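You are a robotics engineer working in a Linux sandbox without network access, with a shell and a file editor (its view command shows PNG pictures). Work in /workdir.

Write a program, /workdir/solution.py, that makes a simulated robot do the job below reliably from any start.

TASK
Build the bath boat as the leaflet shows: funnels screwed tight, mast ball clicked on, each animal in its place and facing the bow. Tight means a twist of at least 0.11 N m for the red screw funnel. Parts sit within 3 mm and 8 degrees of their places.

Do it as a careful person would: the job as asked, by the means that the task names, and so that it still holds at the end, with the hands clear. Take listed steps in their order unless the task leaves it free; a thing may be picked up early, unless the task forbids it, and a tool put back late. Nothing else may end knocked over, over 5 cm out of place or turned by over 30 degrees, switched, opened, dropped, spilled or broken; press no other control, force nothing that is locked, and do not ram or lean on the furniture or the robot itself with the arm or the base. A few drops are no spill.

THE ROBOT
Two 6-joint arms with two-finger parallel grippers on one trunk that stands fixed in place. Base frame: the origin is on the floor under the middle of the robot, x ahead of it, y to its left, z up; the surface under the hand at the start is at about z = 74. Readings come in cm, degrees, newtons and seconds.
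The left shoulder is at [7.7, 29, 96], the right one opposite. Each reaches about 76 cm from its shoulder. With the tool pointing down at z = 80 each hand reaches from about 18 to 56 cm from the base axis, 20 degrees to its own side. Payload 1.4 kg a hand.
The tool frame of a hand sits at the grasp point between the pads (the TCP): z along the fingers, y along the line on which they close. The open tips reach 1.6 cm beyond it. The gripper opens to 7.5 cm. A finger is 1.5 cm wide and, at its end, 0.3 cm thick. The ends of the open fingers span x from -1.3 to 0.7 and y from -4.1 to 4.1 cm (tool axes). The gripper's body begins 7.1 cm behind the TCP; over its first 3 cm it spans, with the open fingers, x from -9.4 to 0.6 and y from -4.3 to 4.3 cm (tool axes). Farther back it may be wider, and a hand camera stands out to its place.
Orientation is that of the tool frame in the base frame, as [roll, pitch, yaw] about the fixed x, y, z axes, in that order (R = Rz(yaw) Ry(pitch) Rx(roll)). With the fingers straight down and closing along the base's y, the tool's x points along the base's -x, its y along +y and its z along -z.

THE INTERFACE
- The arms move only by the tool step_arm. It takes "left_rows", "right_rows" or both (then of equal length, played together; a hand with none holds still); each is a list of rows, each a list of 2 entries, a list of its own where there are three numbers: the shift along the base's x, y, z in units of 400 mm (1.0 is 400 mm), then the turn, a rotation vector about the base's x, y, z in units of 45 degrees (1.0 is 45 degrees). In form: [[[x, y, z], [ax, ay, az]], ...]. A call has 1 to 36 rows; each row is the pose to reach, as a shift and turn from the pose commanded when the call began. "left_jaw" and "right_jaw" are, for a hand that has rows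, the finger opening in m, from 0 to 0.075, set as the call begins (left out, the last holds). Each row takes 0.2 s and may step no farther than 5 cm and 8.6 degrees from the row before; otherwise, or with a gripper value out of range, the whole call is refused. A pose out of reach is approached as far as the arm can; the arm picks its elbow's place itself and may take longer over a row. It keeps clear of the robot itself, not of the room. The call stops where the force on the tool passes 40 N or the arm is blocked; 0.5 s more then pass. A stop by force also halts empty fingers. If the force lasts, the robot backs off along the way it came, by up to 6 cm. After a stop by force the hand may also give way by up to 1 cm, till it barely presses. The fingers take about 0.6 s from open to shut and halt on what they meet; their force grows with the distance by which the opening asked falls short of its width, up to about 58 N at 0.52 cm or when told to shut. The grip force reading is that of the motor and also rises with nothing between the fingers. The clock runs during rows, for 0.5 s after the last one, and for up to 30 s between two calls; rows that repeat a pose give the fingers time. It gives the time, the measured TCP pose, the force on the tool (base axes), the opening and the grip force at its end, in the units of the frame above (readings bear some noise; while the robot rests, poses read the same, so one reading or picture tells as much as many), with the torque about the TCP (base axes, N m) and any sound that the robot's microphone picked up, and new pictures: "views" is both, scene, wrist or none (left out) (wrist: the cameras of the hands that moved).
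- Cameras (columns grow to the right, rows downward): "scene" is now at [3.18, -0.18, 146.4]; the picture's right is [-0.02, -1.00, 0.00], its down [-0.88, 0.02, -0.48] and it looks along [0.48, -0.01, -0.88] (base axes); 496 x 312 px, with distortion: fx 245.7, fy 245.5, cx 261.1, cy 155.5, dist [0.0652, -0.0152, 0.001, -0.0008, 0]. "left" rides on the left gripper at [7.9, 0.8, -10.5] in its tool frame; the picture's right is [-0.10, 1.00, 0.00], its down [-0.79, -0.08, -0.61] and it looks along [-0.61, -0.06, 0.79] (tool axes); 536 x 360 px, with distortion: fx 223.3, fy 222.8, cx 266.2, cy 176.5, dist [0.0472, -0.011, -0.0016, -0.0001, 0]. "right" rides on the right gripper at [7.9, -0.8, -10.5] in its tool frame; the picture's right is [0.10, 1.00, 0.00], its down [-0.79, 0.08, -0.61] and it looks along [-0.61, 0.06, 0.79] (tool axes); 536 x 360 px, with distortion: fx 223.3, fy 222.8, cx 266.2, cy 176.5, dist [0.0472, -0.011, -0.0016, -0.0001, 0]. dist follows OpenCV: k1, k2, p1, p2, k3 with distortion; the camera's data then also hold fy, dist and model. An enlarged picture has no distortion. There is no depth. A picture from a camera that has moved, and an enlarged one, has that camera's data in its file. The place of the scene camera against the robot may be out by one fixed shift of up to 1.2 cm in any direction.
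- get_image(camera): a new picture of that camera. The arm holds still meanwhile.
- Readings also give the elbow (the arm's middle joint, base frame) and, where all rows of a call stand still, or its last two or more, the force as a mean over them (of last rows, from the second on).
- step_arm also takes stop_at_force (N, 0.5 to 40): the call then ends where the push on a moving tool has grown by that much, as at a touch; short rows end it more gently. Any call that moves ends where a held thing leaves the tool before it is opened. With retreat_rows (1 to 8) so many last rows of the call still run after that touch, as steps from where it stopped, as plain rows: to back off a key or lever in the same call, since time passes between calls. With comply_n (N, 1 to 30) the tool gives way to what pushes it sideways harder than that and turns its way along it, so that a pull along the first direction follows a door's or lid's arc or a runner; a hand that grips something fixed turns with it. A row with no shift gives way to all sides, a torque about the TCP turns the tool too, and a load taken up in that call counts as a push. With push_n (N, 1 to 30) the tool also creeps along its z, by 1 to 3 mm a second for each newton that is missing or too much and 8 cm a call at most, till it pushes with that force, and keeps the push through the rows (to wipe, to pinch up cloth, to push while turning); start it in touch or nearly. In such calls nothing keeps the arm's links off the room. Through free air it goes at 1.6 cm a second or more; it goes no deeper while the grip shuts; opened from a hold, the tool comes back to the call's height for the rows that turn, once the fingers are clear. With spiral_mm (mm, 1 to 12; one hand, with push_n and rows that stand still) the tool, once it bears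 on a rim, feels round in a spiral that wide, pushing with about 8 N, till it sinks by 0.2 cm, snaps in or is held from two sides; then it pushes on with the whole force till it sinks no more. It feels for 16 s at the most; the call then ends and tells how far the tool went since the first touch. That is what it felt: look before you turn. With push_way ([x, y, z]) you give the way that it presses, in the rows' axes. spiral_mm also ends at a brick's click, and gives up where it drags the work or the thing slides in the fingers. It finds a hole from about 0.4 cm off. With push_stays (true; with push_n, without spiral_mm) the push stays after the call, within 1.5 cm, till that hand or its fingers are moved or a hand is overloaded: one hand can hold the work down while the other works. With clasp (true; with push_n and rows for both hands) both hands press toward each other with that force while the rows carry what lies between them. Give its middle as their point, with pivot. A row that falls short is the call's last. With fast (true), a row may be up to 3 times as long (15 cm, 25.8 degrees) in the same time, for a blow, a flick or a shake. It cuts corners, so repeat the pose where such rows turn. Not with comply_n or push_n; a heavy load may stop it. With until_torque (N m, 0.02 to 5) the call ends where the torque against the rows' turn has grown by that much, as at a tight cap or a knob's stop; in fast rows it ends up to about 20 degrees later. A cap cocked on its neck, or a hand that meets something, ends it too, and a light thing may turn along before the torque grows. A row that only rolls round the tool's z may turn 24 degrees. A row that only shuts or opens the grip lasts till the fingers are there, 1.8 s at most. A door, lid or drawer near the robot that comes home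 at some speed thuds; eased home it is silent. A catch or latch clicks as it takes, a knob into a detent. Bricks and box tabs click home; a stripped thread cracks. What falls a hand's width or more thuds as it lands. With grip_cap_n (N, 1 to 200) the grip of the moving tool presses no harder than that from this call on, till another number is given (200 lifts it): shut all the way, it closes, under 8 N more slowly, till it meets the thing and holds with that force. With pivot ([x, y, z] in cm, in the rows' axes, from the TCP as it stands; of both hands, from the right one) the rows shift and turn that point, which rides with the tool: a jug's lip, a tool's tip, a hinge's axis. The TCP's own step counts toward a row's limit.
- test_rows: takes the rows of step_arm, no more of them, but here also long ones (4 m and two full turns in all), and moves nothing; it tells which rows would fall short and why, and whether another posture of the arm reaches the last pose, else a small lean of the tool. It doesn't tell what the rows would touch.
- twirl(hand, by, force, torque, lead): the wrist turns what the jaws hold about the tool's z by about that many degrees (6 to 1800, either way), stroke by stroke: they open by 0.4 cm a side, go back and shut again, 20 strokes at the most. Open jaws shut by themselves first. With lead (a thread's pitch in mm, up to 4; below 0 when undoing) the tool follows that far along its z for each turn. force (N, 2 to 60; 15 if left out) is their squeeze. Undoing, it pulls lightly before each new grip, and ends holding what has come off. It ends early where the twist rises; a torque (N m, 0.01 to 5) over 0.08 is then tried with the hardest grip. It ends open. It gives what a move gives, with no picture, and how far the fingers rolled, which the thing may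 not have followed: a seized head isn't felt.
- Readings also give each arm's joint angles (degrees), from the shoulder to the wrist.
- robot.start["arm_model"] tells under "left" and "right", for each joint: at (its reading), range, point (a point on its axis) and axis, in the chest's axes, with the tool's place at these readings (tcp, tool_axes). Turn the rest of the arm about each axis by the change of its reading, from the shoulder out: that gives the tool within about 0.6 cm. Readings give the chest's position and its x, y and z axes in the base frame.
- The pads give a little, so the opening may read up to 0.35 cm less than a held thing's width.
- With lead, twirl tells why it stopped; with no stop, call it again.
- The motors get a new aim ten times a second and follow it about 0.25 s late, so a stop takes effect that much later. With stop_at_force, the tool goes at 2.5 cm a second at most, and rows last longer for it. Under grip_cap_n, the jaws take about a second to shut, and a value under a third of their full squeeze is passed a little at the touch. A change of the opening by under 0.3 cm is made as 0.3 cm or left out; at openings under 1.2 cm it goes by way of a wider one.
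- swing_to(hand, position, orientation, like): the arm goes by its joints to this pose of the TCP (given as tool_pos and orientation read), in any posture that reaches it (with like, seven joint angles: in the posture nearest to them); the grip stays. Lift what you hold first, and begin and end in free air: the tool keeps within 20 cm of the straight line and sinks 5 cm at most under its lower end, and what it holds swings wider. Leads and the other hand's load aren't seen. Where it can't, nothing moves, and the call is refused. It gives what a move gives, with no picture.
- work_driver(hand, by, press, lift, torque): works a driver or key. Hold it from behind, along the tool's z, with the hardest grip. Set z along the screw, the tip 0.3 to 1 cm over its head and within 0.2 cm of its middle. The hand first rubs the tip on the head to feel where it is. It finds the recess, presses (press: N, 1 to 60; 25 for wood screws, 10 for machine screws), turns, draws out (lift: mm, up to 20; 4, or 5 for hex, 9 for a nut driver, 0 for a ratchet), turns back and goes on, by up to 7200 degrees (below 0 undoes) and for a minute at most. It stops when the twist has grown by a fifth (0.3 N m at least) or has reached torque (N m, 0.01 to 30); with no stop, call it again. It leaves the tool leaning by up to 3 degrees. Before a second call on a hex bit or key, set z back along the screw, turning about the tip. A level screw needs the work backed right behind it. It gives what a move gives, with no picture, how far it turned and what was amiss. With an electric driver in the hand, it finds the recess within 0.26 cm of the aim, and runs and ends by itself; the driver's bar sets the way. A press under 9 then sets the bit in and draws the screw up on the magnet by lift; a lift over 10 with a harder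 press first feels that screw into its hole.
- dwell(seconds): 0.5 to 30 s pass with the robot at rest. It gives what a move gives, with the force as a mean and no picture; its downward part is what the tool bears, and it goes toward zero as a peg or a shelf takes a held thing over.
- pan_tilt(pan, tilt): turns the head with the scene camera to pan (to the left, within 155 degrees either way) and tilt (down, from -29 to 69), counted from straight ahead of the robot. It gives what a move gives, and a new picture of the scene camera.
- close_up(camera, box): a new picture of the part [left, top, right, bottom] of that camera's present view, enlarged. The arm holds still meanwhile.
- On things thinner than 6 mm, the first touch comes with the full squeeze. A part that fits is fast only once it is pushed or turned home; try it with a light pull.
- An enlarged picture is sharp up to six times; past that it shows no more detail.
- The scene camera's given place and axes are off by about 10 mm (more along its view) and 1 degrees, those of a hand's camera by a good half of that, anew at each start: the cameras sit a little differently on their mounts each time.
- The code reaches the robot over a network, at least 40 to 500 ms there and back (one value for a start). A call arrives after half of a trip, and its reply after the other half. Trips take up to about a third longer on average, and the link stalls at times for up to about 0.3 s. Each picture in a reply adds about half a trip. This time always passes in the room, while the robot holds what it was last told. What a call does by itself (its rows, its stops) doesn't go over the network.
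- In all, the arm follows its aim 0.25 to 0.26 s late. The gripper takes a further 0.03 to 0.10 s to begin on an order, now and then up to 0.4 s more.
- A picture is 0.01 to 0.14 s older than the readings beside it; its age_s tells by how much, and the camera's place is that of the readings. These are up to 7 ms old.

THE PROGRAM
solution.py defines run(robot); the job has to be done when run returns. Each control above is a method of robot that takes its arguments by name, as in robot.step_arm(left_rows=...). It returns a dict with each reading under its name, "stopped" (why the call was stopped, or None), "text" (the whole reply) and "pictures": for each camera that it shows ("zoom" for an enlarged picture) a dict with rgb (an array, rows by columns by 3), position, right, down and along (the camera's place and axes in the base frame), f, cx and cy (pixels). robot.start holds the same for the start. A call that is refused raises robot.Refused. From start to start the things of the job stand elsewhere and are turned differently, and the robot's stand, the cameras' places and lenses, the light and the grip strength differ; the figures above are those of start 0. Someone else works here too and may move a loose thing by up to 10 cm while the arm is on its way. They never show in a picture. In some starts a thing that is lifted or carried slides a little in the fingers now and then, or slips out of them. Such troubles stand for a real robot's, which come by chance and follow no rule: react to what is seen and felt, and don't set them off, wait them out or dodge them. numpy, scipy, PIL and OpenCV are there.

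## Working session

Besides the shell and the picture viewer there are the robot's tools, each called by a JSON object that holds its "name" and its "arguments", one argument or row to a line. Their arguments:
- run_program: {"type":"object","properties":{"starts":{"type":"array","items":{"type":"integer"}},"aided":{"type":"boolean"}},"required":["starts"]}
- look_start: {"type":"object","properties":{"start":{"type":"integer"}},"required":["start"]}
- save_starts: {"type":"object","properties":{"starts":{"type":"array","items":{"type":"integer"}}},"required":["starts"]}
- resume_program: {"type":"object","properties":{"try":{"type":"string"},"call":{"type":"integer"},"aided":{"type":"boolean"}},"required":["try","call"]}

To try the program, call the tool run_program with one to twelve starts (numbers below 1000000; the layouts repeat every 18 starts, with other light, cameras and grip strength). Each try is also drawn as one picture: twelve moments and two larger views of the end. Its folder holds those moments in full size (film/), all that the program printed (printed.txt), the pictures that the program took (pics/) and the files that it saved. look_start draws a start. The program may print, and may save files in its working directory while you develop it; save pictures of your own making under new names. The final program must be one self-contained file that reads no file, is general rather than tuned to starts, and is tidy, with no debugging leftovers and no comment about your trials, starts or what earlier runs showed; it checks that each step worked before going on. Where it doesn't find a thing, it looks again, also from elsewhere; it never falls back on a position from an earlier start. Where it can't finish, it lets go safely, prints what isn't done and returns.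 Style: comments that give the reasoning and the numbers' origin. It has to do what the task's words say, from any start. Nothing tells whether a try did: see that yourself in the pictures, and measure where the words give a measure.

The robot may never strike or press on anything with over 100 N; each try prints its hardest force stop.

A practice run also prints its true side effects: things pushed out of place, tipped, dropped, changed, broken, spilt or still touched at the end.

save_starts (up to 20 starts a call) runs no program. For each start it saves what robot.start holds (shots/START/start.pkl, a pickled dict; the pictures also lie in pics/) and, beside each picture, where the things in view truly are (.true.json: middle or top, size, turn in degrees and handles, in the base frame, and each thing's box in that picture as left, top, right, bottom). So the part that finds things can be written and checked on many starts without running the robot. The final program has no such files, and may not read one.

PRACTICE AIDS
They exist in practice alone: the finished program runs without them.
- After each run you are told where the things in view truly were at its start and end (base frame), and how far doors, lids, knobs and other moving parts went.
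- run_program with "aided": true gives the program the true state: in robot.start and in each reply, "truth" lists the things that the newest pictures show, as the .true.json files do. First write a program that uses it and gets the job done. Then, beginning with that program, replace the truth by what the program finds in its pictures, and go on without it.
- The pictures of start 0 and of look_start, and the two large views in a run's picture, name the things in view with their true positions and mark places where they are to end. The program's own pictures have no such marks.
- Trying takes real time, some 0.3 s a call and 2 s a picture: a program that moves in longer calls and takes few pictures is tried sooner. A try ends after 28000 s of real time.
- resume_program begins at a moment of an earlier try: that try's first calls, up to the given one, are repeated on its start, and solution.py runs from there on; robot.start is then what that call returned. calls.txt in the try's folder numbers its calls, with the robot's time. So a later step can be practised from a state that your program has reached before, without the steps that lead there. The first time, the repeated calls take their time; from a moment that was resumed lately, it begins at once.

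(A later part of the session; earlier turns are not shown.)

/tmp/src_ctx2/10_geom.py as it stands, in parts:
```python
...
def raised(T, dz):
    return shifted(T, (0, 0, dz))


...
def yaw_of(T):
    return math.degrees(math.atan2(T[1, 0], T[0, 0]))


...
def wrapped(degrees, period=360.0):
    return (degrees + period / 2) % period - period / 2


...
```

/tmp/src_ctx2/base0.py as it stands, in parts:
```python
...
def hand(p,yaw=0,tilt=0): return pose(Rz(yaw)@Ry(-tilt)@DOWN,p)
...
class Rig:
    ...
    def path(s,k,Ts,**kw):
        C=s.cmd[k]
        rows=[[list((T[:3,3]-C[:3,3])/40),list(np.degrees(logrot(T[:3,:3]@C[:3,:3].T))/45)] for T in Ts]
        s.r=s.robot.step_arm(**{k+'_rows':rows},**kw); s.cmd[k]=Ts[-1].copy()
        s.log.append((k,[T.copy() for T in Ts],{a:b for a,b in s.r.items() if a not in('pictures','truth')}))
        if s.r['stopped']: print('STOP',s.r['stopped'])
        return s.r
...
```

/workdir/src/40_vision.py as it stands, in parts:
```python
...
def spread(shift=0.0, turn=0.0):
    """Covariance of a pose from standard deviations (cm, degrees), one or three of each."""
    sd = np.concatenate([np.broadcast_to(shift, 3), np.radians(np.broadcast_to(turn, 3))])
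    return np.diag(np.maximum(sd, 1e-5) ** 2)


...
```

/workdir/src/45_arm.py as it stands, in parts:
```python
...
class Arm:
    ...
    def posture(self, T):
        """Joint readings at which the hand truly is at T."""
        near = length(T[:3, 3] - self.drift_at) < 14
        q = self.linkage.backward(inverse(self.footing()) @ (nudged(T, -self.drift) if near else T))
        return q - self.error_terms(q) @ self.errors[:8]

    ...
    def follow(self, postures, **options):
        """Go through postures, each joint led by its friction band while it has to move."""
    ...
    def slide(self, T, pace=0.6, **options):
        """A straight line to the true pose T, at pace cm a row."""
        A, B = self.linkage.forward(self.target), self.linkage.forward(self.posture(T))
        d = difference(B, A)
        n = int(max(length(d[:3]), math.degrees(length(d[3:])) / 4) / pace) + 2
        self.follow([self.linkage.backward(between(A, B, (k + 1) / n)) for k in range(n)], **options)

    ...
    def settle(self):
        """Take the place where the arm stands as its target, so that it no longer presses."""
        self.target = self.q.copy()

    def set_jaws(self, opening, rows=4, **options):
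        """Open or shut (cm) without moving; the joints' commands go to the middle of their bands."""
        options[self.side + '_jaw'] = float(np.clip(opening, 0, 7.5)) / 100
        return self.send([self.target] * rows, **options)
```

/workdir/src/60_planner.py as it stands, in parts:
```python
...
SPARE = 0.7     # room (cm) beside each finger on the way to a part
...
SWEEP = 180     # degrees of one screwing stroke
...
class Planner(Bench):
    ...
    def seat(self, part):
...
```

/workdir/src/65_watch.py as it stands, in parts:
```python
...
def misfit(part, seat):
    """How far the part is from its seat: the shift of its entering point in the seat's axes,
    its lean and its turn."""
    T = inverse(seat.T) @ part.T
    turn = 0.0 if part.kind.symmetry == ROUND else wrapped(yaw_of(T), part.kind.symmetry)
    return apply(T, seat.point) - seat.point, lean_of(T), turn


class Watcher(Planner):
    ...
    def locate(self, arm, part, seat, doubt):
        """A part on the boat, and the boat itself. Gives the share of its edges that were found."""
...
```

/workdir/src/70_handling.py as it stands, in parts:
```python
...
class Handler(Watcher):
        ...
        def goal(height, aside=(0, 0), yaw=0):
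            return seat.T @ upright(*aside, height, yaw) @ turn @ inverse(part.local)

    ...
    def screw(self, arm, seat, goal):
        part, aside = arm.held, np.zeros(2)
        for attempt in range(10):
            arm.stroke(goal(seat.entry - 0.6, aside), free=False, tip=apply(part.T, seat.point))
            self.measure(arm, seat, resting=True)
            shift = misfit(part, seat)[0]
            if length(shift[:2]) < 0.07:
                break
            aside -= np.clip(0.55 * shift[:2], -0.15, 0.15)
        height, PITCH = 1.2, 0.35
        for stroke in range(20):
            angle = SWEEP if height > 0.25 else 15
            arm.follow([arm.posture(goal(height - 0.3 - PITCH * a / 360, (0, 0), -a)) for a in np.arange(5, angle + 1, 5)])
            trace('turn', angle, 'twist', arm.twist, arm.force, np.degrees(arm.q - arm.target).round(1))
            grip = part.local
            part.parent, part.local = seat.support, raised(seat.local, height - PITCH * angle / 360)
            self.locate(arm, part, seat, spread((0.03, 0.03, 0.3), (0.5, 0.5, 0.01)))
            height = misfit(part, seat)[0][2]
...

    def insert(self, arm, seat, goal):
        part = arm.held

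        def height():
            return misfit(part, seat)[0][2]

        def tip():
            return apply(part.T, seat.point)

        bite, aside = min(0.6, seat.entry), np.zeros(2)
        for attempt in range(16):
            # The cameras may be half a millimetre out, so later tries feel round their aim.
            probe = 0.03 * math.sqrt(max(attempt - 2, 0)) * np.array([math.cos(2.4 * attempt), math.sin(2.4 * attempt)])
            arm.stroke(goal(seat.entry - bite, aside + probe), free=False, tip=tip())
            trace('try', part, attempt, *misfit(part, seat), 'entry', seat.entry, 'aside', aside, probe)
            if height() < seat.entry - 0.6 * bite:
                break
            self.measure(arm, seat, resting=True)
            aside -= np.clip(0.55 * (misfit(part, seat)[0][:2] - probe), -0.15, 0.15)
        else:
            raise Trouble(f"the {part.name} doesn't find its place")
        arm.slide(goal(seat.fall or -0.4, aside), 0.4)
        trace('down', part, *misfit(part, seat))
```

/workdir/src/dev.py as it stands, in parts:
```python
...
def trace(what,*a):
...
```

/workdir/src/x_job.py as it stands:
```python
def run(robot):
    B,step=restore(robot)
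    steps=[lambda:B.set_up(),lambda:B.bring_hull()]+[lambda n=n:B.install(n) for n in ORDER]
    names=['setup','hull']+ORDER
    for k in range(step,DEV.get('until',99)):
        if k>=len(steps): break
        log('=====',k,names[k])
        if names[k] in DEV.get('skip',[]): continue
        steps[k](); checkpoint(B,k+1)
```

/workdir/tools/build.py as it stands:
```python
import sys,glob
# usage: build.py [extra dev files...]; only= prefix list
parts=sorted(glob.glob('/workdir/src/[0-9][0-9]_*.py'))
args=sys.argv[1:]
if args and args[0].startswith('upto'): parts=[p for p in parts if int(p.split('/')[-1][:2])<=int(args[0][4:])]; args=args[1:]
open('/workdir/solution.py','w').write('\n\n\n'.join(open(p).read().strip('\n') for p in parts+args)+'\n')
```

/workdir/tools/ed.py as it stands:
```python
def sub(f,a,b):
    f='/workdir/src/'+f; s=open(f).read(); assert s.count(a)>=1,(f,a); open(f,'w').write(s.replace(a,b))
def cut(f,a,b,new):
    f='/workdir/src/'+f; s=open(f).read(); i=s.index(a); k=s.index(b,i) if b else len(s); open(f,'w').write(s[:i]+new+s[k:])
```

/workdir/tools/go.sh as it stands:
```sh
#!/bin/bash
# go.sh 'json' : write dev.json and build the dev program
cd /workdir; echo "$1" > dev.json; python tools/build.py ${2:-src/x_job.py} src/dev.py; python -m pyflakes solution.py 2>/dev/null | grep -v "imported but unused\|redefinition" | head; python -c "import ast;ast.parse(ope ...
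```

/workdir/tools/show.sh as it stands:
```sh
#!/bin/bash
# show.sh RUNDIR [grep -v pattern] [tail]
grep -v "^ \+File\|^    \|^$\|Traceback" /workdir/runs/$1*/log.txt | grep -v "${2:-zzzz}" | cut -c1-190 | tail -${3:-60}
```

```bash
cd /workdir; tools/show.sh 020 " load " 120 | cut -c1-150
```

```text
 303    0 ===== 7 funnel
 306  451 stroke left [-0.4   0.15 -0.15] [ 0.5 -0.3  0.1] [ 0.2  1.1 -2.4  1.4  0.6  0.3] [ 0.4 -1.3 -0.6  1.6  1.4  1. ]
 307  451 refind funnel 0.79 [-0.12  0.15  0.  ] [-0. -0. -0.]
 308  453 stroke left [ 0.05  0.12 -0.06] [ 0.2 -0.1 -0.1] [-0.  -0.  -0.1  0.2  0.3 -0.2] [ 0.4 -1.3 -0.6  1.7  1.4  1. ]
 310  457 stroke left [ 0.01 -0.04 -0.23] [0.2 0.1 0.2] [ 0.1 -0.5  0.3  0.   0.2  0.3] [ 0.4 -1.  -1.1  2.3  1.4  1. ]
 311  459 grip funnel left 0.71 tilt 0.01 miss [ 0.03  0.02 -0.23] width 2.40 2.28 [-22.  55.  59.  66.   2.   7.]
 316  470 stroke left [ 0.07 -0.09  0.14] [0.3 0.  0.2] [ 0.1 -0.3  0.9 -0.7  0.2  0.4] [ 0.4 -1.  -1.2  1.7  1.   1. ]
 319  470 measure funnel [-0.27  0.08  2.19] 0.51 0.00 ['0.69', '0.27', '0.00'] drift [-0.06 -0.3  -0.04] [-0.2 -0.2 -0.4]
 320  473 stroke left [-0.02 -0.03  0.04] [0.3 0.  0. ] [ 0.1 -0.2  0.4 -0.4  0.2  0.2] [ 0.4 -1.  -1.2  1.7  0.9  1. ]
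 323  473 measure funnel [-0.12 -0.01  2.1 ] 0.37 0.00 ['0.67', '0.31', '0.00'] drift [-0.04 -0.2   0.03] [-0.3 -0.1 -0.1]
 324  476 stroke left [ 0.09 -0.09 -0.78] [ 0.5 -0.2  0.1] [ 0.2 -0.8 -0.4  1.1  0.5  0.3] [ 0.4 -1.  -1.2  1.9  1.   1. ]
 327  476 measure funnel [0.27 0.98 1.4 ] 0.32 0.00 ['0.76', '0.85', '0.00'] drift [ 0.05 -0.03 -0.04] [0.  0.  0.1]
 328  479 stroke left [-0.09  0.04 -0.46] [0.6 0.1 0.1] [ 0.2 -0.4 -0.4  0.3  0.4  0.3] [ 0.4 -1.  -1.2  1.9  0.9  1. ]
 331  479 measure funnel [-0.01 -0.    1.26] 0.42 0.00 ['0.78', '0.78', '0.00'] drift [ 0.09  0.04 -0.09] [ 0.2 -0.1  0.3]
 333  488 turn 180 twist 0.06 [ 4.4 -4.8  3.3] [ 0.1 -0.6 -0.2  0.3 -0.1 -0.3]
 336  488 locate funnel [-0.01  0.04  1.18] 0.39 0.00 0.70 [32.35 -3.98 74.  ] y-89.0 l0.0
 340  499 stroke left [ 0.06  0.02 -0.17] [ 0.3 -0.  -0. ] [ 0.  -0.3  0.2 -0.1  0.3 -0. ] [ 0.4 -1.  -1.4  2.   1.1  1. ]
 343  509 turn 180 twist 0.08 [ 4.7 -4.4  3.9] [-0.1 -0.7  0.1 -0.1 -0.5 -0.4]
 346  509 locate funnel [-0.01  0.02  0.98] 0.25 0.00 0.65 [32.35 -3.97 74.  ] y-89.3 l0.0
 350  520 stroke left [ 0.04 -0.04  0.04] [ 0.1 -0.  -0. ] [ 0.  -0.1  0.3 -0.2  0.1  0. ] [ 0.4 -1.  -1.4  2.   1.1  1. ]
 353  530 turn 180 twist 0.10 [ 3.3 -3.5  2.2] [-0.1 -0.6  0.  -0.2  0.1 -0.4]
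 356  530 locate funnel [-0.01 -0.    0.96] 0.19 0.00 0.66 [32.41 -4.03 74.  ] y-89.7 l0.0
 360  540 stroke left [ 0.   -0.07  0.04] [0.1 0.1 0. ] [ 0.1 -0.2  0.4 -0.4  0.   0.1] [ 0.4 -1.  -1.4  2.   1.1  1. ]
 363  550 turn 180 twist 0.08 [ 6.1 -8.1  2.1] [-0.2 -0.4 -0.  -0.1  0.2 -0.4]
 366  550 locate funnel [ 0.   -0.    0.92] 0.12 0.00 0.58 [32.39 -4.06 74.  ] y-90.3 l0.0
 370  561 stroke left [ 0.01  0.08 -0.05] [0.2 0.1 0.1] [-0.1 -0.1 -0.  -0.1  0.   0. ] [ 0.4 -1.  -1.4  2.   1.1  1. ]
 373  571 turn 180 twist 0.06 [ 2.5 -3.8  3.9] [-0.1 -0.9  0.4 -0.3 -0.  -0.7]
 376  571 locate funnel [-0.01  0.    0.76] 0.37 0.00 0.63 [32.4  -4.04 74.  ] y-90.6 l0.0
 380  582 stroke left [-0.08 -0.02  0.09] [-0.2  0.  -0.1] [ 0.   0.2 -0.2  0.1 -0.2 -0.1] [ 0.4 -1.  -1.4  2.   1.1  1. ]
 383  592 turn 180 twist 0.09 [ 5.3 -6.1  2.8] [-0.2 -0.7  0.3 -0.4 -0.3 -0.3]
 386  592 locate funnel [-0.01  0.    0.72] 0.43 0.00 0.60 [32.5 -4.  74. ] y-91.6 l0.0
 390  602 stroke left [ 0.04  0.06 -0.03] [ 0.   0.1 -0. ] [-0.1 -0.1  0.1 -0.1 -0.  -0.2] [ 0.4 -1.  -1.4  2.   1.1  1. ]
 393  613 turn 180 twist 0.10 [ 0.1 -0.5  1.5] [-0.1 -0.7  0.4 -0.6 -0.3 -0.3]
 396  613 locate funnel [ 0.01 -0.01  0.74] 0.11 0.00 0.57 [32.55 -4.09 74.  ] y-92.2 l0.0
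 400  623 stroke left [ 0.05 -0.01  0.13] [-0.1 -0.1 -0. ] [-0.   0.1  0.1 -0.1  0.  -0.1] [ 0.4 -1.  -1.4  2.   1.1  1. ]
 403  634 turn 180 twist 0.11 [-1.   1.5  0. ] [-0.3 -0.5  0.2 -0.2  0.1 -0.5]
 406  634 locate funnel [0.02 0.   0.95] 0.23 0.00 0.54 [32.59 -4.11 74.  ] y-92.4 l0.0
 410  644 stroke left [-0.02  0.05 -0.17] [ 0.  -0.   0.1] [-0.   0.  -0.4  0.4  0.   0.1] [ 0.4 -1.  -1.4  2.   1.1  1. ]
 413  654 turn 180 twist 0.07 [ 3.9 -7.8  4.1] [-0.3 -1.1  0.6 -0.6  0.2 -0.3]
 416  654 locate funnel [ 0.01 -0.01  0.82] 0.10 0.00 0.54 [32.61 -4.13 74.  ] y-92.4 l0.0
 420  665 stroke left [0.06 0.   0.1 ] [ 0.1  0.1 -0.1] [-0.1 -0.2  0.5 -0.5 -0.  -0.1] [ 0.4 -1.  -1.4  2.   1.1  1. ]
 423  675 turn 180 twist 0.06 [ 3.9 -3.9  1.2] [-0.2 -0.7  0.4 -0.5  0.1 -0.6]
 426  675 locate funnel [ 0.01 -0.01  0.83] 0.16 0.00 0.52 [32.64 -4.08 74.  ] y-93.1 l0.0
 430  686 stroke left [-0.04 -0.04 -0.06] [-0.3  0.  -0.3] [-0.   0.1 -0.3  0.3 -0.2 -0.3] [ 0.4 -1.  -1.4  2.   1.1  1. ]
 433  696 turn 180 twist 0.09 [ 2.7 -4.4  4.7] [-0.3 -1.1  0.4 -0.2  0.2 -0.4]
 436  696 locate funnel [-0.01 -0.02  0.6 ] 0.33 0.00 0.46 [32.58 -4.05 74.  ] y-93.5 l0.0
 440  707 stroke left [ 0.   -0.04  0.06] [0.2 0.1 0.2] [ 0.1 -0.2  0.4 -0.4  0.1  0.3] [ 0.4 -1.  -1.2  1.9  1.1  1. ]
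 443  717 turn 180 twist 0.20 [ 3.  -4.5  3.5] [-0.3 -0.6  0.4 -0.7 -0.  -1.2]
 446  717 locate funnel [ 0.01 -0.01  0.65] 0.22 0.00 0.50 [32.69 -4.04 74.  ] y-95.0 l0.0
 450  728 stroke left [ 0.08 -0.01  0.04] [ 0.1 -0.1 -0. ] [-0.  -0.1  0.3 -0.2  0.1 -0. ] [ 0.4 -1.  -1.2  1.9  1.1  1. ]
 453  738 turn 180 twist 0.17 [ 3.7 -4.8  1.7] [ 0.1 -0.6  0.3 -1.3 -0.8 -0.9]
 456  738 locate funnel [-0.    0.04  0.3 ] 0.84 0.00 0.37 [33.28 -3.91 74.  ] y-92.3 l0.0
 460  748 stroke left [0.06 0.08 0.13] [ 0.1 -0.1  0.2] [-0.1  0.1  0.1 -0.2  0.1  0.1] [ 0.4 -1.  -1.2  1.9  1.1  1. ]
 463  759 turn 180 twist 0.22 [ 3.8 -5.2  3. ] [ 0.3 -0.7  0.3 -0.8 -0.6 -0.7]
 466  759 locate funnel [0.01 0.03 0.19] 0.80 0.00 0.62 [33.28 -4.08 74.  ] y-90.9 l0.0
 470  770 stroke left [0.04 0.02 0.04] [-0.  -0.1 -0. ] [-0.   0.1 -0.   0.   0.1 -0.1] [ 0.4 -1.  -1.2  1.9  1.1  1. ]
 472  773 turn 15 twist 0.19 [-4.6  4.2 -0.7] [ 0.  -0.1 -0.2  0.3 -0.1 -0.8]
 475  773 locate funnel [-0.   -0.03  0.2 ] 0.30 0.00 0.75 [33.41 -4.03 74.  ] y-97.8 l0.0
 476  775 turn 30 twist 0.20 [-3.9  6.  -0.7] [ 0.1  0.  -0.8  0.4 -0.1 -0.8]
 479  775 locate funnel [0.   0.   0.31] 0.14 0.00 0.68 [33.67 -4.25 74.  ] y-96.6 l0.0
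 480  778 turn 45 twist 0.24 [0.8 0.2 1.9] [-0.  -0.5  0.2 -0.4  0.  -1.1]
 483  778 locate funnel [ 0.   -0.01  0.23] 0.30 0.00 0.69 [33.53 -4.36 74.  ] y-99.2 l0.0
 484  780 turn 60 twist 0.18 [-6.4  6.7 -0.7] [ 0.1 -0.3 -0.1  0.3  0.  -0.8]
 487  780 locate funnel [ 0.   -0.    0.24] 0.29 0.00 0.61 [33.52 -4.45 74.  ] y-98.2 l0.0
 488  782 turn 75 twist 0.20 [-7.7  7.4 -0.1] [ 0.  -0.3 -0.   0.4  0.  -1.1]
 491  782 locate funnel [-0.01 -0.    0.18] 0.28 0.00 0.53 [33.54 -4.42 74.  ] y-95.8 l0.0
 492  785 turn 90 twist 0.23 [ 1.7 -1.4  2.7] [-0.  -0.4 -0.1  0.2  0.1 -1.1]
 495  785 locate funnel [ 0.   -0.    0.18] 0.16 0.00 0.49 [33.19 -4.41 74.  ] y-97.9 l0.0
 496  787 turn 105 twist 0.22 [ 3.4 -3.7  2.1] [-0.2 -0.3 -0.1 -0.1  0.  -1. ]
 499  787 locate funnel [-0.    0.01  0.22] 0.21 0.00 0.44 [32.98 -4.58 74.  ] y-98.3 l0.0
 500  789 turn 120 twist 0.24 [ 4.5 -4.3  2.8] [-0.  -0.4 -0.1 -0.1  0.1 -1.1]
 503  789 locate funnel [-0.   -0.01  0.19] 0.19 0.00 0.52 [32.69 -4.6  74.  ] y-101.6 l0.0
 508  794 locate funnel [0.13 0.07 0.25] 0.42 0.00 0.39 [32.24 -4.38 74.  ] y-106.0 l0.0
 508  794 confirm funnel [0.13 0.07 0.25] 0.42 0.00 0.39
<run_path>.Trouble: the funnel isn't where it was put
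 508  794 end, real 415 s
```

View /workdir/runs/020_start2/film.png

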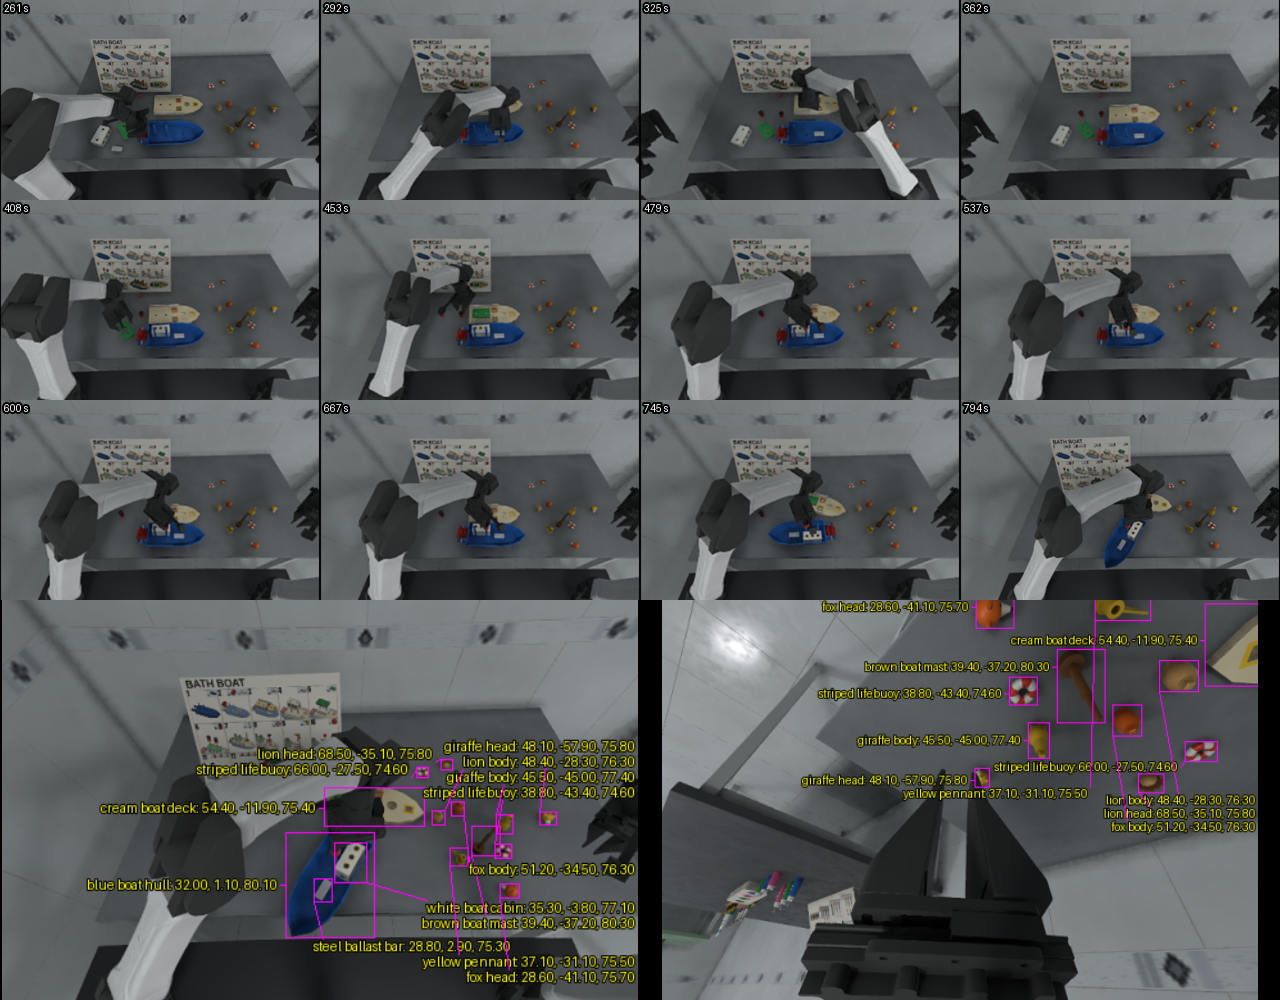

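```bash
cd /workdir; for r in 018 019 020; do echo $r; sed -n '181,182p;220p;229p;248p;303,304p' runs/${r}_start2/calls.txt | cut -c1-100; done; head -3 runs/020_start2/calls.txt
```

```text
018
181 261.2 s close_up
182 265.5 s step_arm
220 308.3 s close_up
229 332.3 s step_arm
248 355.3 s close_up
303 443.7 s close_up
304 448.0 s step_arm
019
181 261.2 s close_up
182 265.5 s step_arm
220 308.3 s close_up
229 332.3 s step_arm
248 355.3 s close_up
303 443.8 s close_up
304 448.1 s step_arm
020
181 261.2 s close_up
182 265.5 s step_arm
220 308.3 s close_up
229 332.3 s step_arm
248 353.9 s close_up
303 442.4 s close_up
304 446.8 s step_arm
1 4.1 s step_arm
2 6.7 s step_arm
3 7.8 s pan_tilt
```

```bash
cd /workdir
cat > /tmp/e.py <<'E'
import sys; sys.path.insert(0,'tools')
from ed import *
cut('70_handling.py',"        height, PITCH = 1.2, 0.35","    def insert(self","""        height, PITCH = 1.2, 0.2

        def turn(angles, push, **options):
            arm.follow([arm.posture(goal(height - push + PITCH * a / 360, (0, 0), a)) for a in angles], **options)

        def see(angle):
            grip = part.local
            part.parent, part.local = seat.support, raised(seat.local, height + PITCH * angle / 360)
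            self.locate(arm, part, seat, spread((0.03, 0.03, 0.05), (0.5, 0.5, 0.01)))
            h = misfit(part, seat)[0][2]
            part.parent, part.local = arm.hand, grip
            return h

        for stroke in range(20):
            yaw = yaw_of(arm.hand.T)
            try:
                turn(-np.linspace(0, SWEEP, 24 if height > 0.35 else 49)[1:], 0.3, until_torque=0.06)
                stopped = False
            except Trouble:
                stopped = True
            angle = wrapped(yaw_of(arm.hand.T) - yaw + 90) - 90
            trace('turn', angle, 'twist', arm.twist, arm.force, np.degrees(arm.q - arm.target).round(1))
            height = see(angle)
            arm.settle()
            arm.set_jaws(2.4 + 2 * SPARE)
            turn(np.linspace(angle, 0, 24), 0)
            arm.stroke(goal(height))
            arm.settle()
            arm.set_jaws(0, 6, grip_cap_n=40 if stopped else 12)
            if stopped:
                break
        arm.slide(goal(height - 3))
        trace('pressed', arm.twist, arm.force)
        for a in np.arange(1, 40) * -1.0:
            turn([a + 0.5, a], 3)
            trace('tighten', a, 'twist', arm.twist, arm.force, np.degrees(arm.q - arm.target).round(1))
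            if a % 8 == 0:
                see(0)

""")
E
python /tmp/e.py; tools/go.sh '{"until":8,"resume":"runs/018_start2/ck07.pkl"}'
```

```text
(no output)
```

{"name": "resume_program", "arguments": {
  "try": "runs/018_start2",
  "call": 302
}}

```text
start 2: the program ran to its end; ended at 824 s after 209 calls; force stops 0; side effects: none; picture: runs/021_start2/film.png
truly, at the start (base frame, cm): blue boat hull middle [51.8, -6.9, 80.1], turned -94.0 degrees; steel ballast bar middle [27.6, 24.1, 74.8], turned -97.0 degrees; cream boat deck middle [35.4, -5.9, 75.4], turned -82.0 degrees; white boat cabin middle [33.8, 32.5, 76.0], turned -16.0 degrees; green cabin roof middle [37.1, 21.5, 74.5], turned 35.0 degrees; brown boat mast middle [39.4, -37.2, 80.3], turned -83.0 degrees; striped lifebuoy middle [38.8, -43.4, 74.6], turned 113.0 degrees; striped lifebuoy middle [66.0, -27.5, 74.6], turned -107.0 degrees; yellow pennant middle [37.1, -31.1, 75.5], turned -140.0 degrees; giraffe body middle [45.5, -45.0, 77.4], turned -128.0 degrees; giraffe head middle [48.1, -57.9, 75.8], turned 165.0 degrees; lion body middle [48.4, -28.3, 76.3], turned 144.0 degrees; lion head middle [68.5, -35.1, 75.8], turned 3.0 degrees; fox body middle [51.2, -34.5, 76.3], turned 91.0 degrees; fox head middle [28.6, -41.1, 75.7], turned 52.0 degrees; red screw funnel middle [45.6, 14.1, 75.8], turned 12.0 degrees
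truly, at the end (base frame, cm): blue boat hull middle [33.7, -2.7, 80.1], turned -111.0 degrees; red paddle wheel middle [39.0, 10.8, 77.3], turned -111.0 degrees; cream boat deck middle [32.8, -4.9, 79.9], turned -111.0 degrees; white boat cabin middle [35.6, 2.1, 81.9], turned -112.0 degrees; green cabin roof middle [35.6, 2.1, 84.4], turned -112.0 degrees; brown boat mast middle [39.4, -37.2, 80.3], turned -83.0 degrees; striped lifebuoy middle [38.8, -43.4, 74.6], turned 113.0 degrees; striped lifebuoy middle [66.0, -27.5, 74.6], turned -107.0 degrees; yellow pennant middle [37.1, -31.1, 75.5], turned -140.0 degrees; giraffe body middle [45.5, -45.0, 77.4], turned -128.0 degrees; giraffe head middle [48.1, -57.9, 75.8], turned 165.0 degrees; lion body middle [48.4, -28.3, 76.3], turned 144.0 degrees; lion head middle [68.5, -35.1, 75.8], turned 3.0 degrees; fox body middle [51.2, -34.5, 76.3], turned 91.0 degrees; fox head middle [28.6, -41.1, 75.7], turned 52.0 degrees; red screw funnel middle [34.6, -0.3, 86.7], turned 46.0 degrees
```

```bash
cd /workdir; tools/show.sh 021 " load \|stroke" 120 | cut -c1-130
```

```text
 303    0 ===== 7 funnel
 307  452 refind funnel 0.81 [-0.13  0.13  0.  ] [-0. -0. -0.]
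 311  460 grip funnel left 0.71 tilt 0.01 miss [ 0.04 -0.02 -0.12] width 2.40 2.28 [-22.  55.  59.  66.   2.   7.]
 319  471 measure funnel [ 0.01 -0.02  2.2 ] 0.35 0.00 ['0.93', '0.83', '0.83'] drift [ 0.07 -0.01 -0.04] [ 0.1 -0.2  0.1]
 323  474 measure funnel [-0.08 -0.03  2.  ] 0.13 0.00 ['0.92', '0.90', '0.82'] drift [ 0.04 -0.02 -0.03] [ 0.1 -0.2  0.1]
 327  477 measure funnel [ 0.03 -0.06  1.36] 0.31 0.00 ['0.89', '0.88', '0.85'] drift [ 0.03 -0.02  0.03] [-0.  -0.1  0.1]
 329  486 turn -180.01 twist 0.08 [ 4.  -5.5  3.4] [-0.2 -0.7 -0.  -0.1 -0.8 -0.3]
 332  486 locate funnel [-0.    0.02  1.14] 0.42 0.00 0.70 [33.56 -4.04 74.  ] y-88.8 l0.0
 339  510 turn -179.52 twist 0.07 [ 2.8 -3.1  2.3] [-0.1 -0.7  0.5 -0.5 -0.8 -0.6]
 342  510 locate funnel [-0.01  0.01  1.06] 0.54 0.00 0.68 [33.6  -4.06 74.  ] y-88.9 l0.0
 349  532 turn -179.71 twist 0.10 [ 5.1 -7.3  4. ] [-0.2 -0.8  0.6 -0.5 -0.7 -0.5]
 352  532 locate funnel [-0.02  0.01  0.97] 0.48 0.00 0.72 [33.59 -4.03 74.  ] y-89.0 l0.0
 359  554 turn -180.10 twist 0.09 [ 3.5 -3.8  3.5] [-0.3 -1.1  0.9 -0.9 -0.5 -0.4]
 362  554 locate funnel [-0.02  0.01  0.87] 0.55 0.00 0.66 [33.61 -4.06 74.  ] y-89.2 l0.0
 369  576 turn -180.01 twist 0.08 [ 2.6 -4.6  1.9] [-0.1 -0.7  0.5 -0.6 -0.2 -0.3]
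 372  576 locate funnel [-0.01  0.01  0.77] 0.50 0.00 0.71 [33.62 -4.07 74.  ] y-89.3 l0.0
 379  598 turn -179.53 twist 0.04 [ 2.8 -4.4  2.3] [-0.  -0.5  0.3 -0.2 -0.3 -0.4]
 382  598 locate funnel [-0.01  0.02  0.67] 0.55 0.00 0.68 [33.59 -4.03 74.  ] y-89.4 l0.0
 389  620 turn -179.50 twist 0.06 [ 3.8 -4.8  2.4] [-0.2 -0.7  0.4 -0.5 -0.4 -0.6]
 392  620 locate funnel [-0.01  0.02  0.58] 0.43 0.00 0.69 [33.62 -4.08 74.  ] y-89.6 l0.0
 399  643 turn -180.02 twist 0.12 [ 5.1 -8.7  1.9] [-0.1 -0.4 -0.  -0.1 -0.3 -0.3]
 402  643 locate funnel [-0.01  0.02  0.48] 0.58 0.00 0.61 [33.65 -4.08 74.  ] y-90.2 l0.0
 409  666 turn -179.62 twist 0.07 [-1.4  1.1  0.9] [-0.1 -0.7  0.3 -0.3 -0.4 -0.4]
 412  666 locate funnel [-0.01  0.02  0.38] 0.48 0.00 0.66 [33.68 -4.09 74.  ] y-90.4 l0.0
 419  689 turn -179.91 twist 0.10 [ 6.6 -7.5  1.5] [-0.  -0.6  0.3 -0.4 -0.6 -0.2]
 422  689 locate funnel [-0.02  0.01  0.28] 0.54 0.00 0.57 [33.72 -4.09 74.  ] y-90.9 l0.0
 429  720 turn -179.70 twist 0.08 [-0.8  2.2  1.7] [-0.1 -0.9  0.6 -0.7 -0.2 -0.3]
 432  720 locate funnel [-0.02  0.01  0.17] 0.50 0.00 0.66 [33.79 -4.08 74.  ] y-91.5 l0.0
 439  749 turn -179.50 twist 0.17 [-1.2  0.9  1.6] [-0.  -0.8  0.8 -1.  -0.6 -0.4]
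 442  749 locate funnel [-0.01  0.01  0.08] 0.54 0.00 0.60 [33.88 -4.09 74.  ] y-92.2 l0.0
 448  763   STOPPED stopped in row 3 (left hand): the torque grew by the amount asked; the commanded pose is now the measured one
 448  763 turn -8.00 twist -0.01 [ 2.4 -1.4  1.6] [0. 0. 0. 0. 0. 0.]
 451  763 locate funnel [ 0.   -0.02  0.07] 0.31 0.00 0.90 [33.84 -4.1  74.  ] y-92.3 l0.0
 456  777 pressed 0.04 [ 3.8 -1.5 15.2]
 457  778 tighten -1.00 twist 0.11 [-0.7  1.7 11.5] [ 0.2 -2.9 -1.9  3.7  0.7 -0. ]
 458  779 tighten -2.00 twist 0.08 [-1.   1.3 11.6] [ 0.2 -3.1 -1.6  3.5  0.8 -0.4]
 459  780 tighten -3.00 twist 0.06 [-4.   4.  10.2] [ 0.2 -3.1 -1.5  3.3  0.7 -0.1]
 460  781 tighten -4.00 twist -0.03 [-2.9  4.2  9.5] [ 0.3 -3.3 -1.2  3.1  0.9 -0.1]
 461  782 tighten -5.00 twist 0.15 [-2.9  3.2 10. ] [ 0.2 -3.1 -1.5  3.4  0.9 -0.5]
 462  783 tighten -6.00 twist 0.17 [-4.7  4.9  9.5] [ 0.3 -3.1 -1.5  3.4  1.  -0.7]
 463  784 tighten -7.00 twist 0.17 [-4.7  5.8  8.9] [ 0.3 -3.1 -1.4  3.3  1.1 -0.7]
 464  785 tighten -8.00 twist 0.18 [-4.9  3.9  9.5] [ 0.3 -3.  -1.5  3.4  1.1 -0.7]
 467  785 locate funnel [ 0.01 -0.02  0.07] 0.29 0.00 0.88 [33.86 -4.12 74.  ] y-92.4 l0.0
 468  787 tighten -9.00 twist 0.20 [ 1.3  0.8 13.7] [ 0.4 -3.  -1.8  3.9  1.4 -0.7]
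 469  788 tighten -10.00 twist 0.19 [-2.4  3.3 10.6] [ 0.5 -3.3 -1.5  3.7  1.3 -1.3]
 470  789 tighten -11.00 twist 0.20 [-3.9  3.7 10.6] [ 0.5 -3.2 -1.5  3.6  1.4 -1.1]
 471  790 tighten -12.00 twist 0.24 [-4.   4.  10.1] [ 0.5 -3.3 -1.3  3.5  1.5 -1.2]
 472  791 tighten -13.00 twist 0.24 [-2.1  3.5 11. ] [ 0.5 -3.4 -1.1  3.4  1.5 -1.6]
 473  792 tighten -14.00 twist 0.30 [-3.5  4.   9.8] [ 0.5 -3.3 -1.3  3.6  1.5 -1.7]
 474  793 tighten -15.00 twist 0.42 [-2.9  2.4 11.5] [ 0.5 -2.9 -1.9  4.1  1.5 -1.4]
 475  794 tighten -16.00 twist 0.35 [-4.8  5.1 10.5] [ 0.5 -3.  -1.8  4.1  1.6 -1.7]
 478  794 locate funnel [ 0.01 -0.03  0.07] 0.39 0.00 0.89 [33.87 -4.13 74.  ] y-92.4 l0.0
 479  796 tighten -17.00 twist 0.36 [-3.8  5.1 11.3] [ 0.5 -2.9 -2.   4.2  1.5 -1.7]
 480  797 tighten -18.00 twist 0.30 [ 0.2  1.4 11.7] [ 0.5 -3.1 -1.7  4.1  1.5 -2.2]
 481  798 tighten -19.00 twist 0.37 [-4.5  4.1  9.7] [ 0.6 -3.2 -1.5  3.9  1.5 -2.4]
 482  799 tighten -20.00 twist 0.37 [-3.6  3.8 10.3] [ 0.6 -3.3 -1.3  3.8  1.5 -2.7]
 483  800 tighten -21.00 twist 0.42 [-3.4  3.5 10.2] [ 0.6 -3.4 -1.2  3.6  1.6 -2.5]
 484  801 tighten -22.00 twist 0.41 [-2.4  3.2 10.4] [ 0.7 -3.5 -1.   3.5  1.7 -2.8]
 485  802 tighten -23.00 twist 0.59 [-1.6  1.1 10.7] [ 0.7 -3.4 -1.2  3.6  1.7 -2.9]
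 486  803 tighten -24.00 twist 0.45 [-4.1  3.8  9. ] [ 0.7 -3.4 -1.2  3.5  1.7 -2.8]
 489  803 locate funnel [ 0.   -0.03  0.07] 0.38 0.00 0.84 [33.8  -4.18 74.  ] y-93.4 l0.0
 490  805 tighten -25.00 twist 0.42 [-2.7  4.9 10.7] [ 0.7 -2.7 -2.2  4.1  1.7 -2.5]
 491  806 tighten -26.00 twist 0.50 [-0.4  1.7 11.5] [ 0.7 -2.9 -1.9  3.8  1.7 -2.8]
 492  807 tighten -27.00 twist 0.44 [ 1.3 -0.5 11.5] [ 0.7 -2.9 -1.8  3.8  1.7 -3.2]
 493  808 tighten -28.00 twist 0.46 [-1.4  2.  10.7] [ 0.7 -3.1 -1.5  3.5  1.8 -2.9]
 494  809 tighten -29.00 twist 0.41 [ 1.2 -1.1 11.5] [ 0.6 -3.  -1.8  3.7  1.7 -2.9]
 495  810 tighten -30.00 twist 0.46 [ 0.7  0.5 10.3] [ 0.5 -3.  -1.7  3.6  1.7 -2.9]
 496  811 tighten -31.00 twist 0.42 [-3.4  4.2  9.4] [ 0.5 -2.9 -1.7  3.6  1.6 -2.9]
 497  812 tighten -32.00 twist 0.51 [0.5 0.2 9.7] [ 0.4 -2.9 -1.9  3.6  1.6 -3.1]
 500  812 locate funnel [ 0.   -0.03  0.07] 0.39 0.00 0.80 [33.32 -4.44 74.  ] y-99.8 l0.0
 501  814 tighten -33.00 twist 0.42 [-4.1  3.2 10.2] [ 0.3 -2.6 -2.1  3.9  1.7 -2.3]
 502  814 tighten -34.00 twist 0.46 [-1.6  2.3  9.8] [ 0.3 -2.9 -1.8  3.7  1.7 -3. ]
 503  816 tighten -35.00 twist 0.51 [-4.1  3.4  9.8] [ 0.4 -2.8 -1.9  3.7  1.8 -3.3]
 504  816 tighten -36.00 twist 0.52 [-4.2  4.1  9.4] [ 0.4 -2.9 -1.7  3.7  1.7 -3.2]
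 505  818 tighten -37.00 twist 0.41 [-2.9  2.   9.2] [ 0.4 -2.9 -1.9  3.8  1.8 -3. ]
 506  818 tighten -38.00 twist 0.42 [-3.6  3.3  9.5] [ 0.4 -2.7 -2.1  3.8  1.8 -3. ]
 507  820 tighten -39.00 twist 0.42 [-0.6  0.5 10.2] [ 0.4 -2.9 -1.9  3.7  1.8 -3.1]
 512  823 locate funnel [ 0.01 -0.07  0.19] 0.57 0.00 0.69 [32.33 -4.58 74.  ] y-111.2 l0.0
 512  823 confirm funnel [ 0.01 -0.07  0.19] 0.57 0.00 0.69
 512  823 CHECKPOINT 8 call 512
 512  823 end, real 587 s
```

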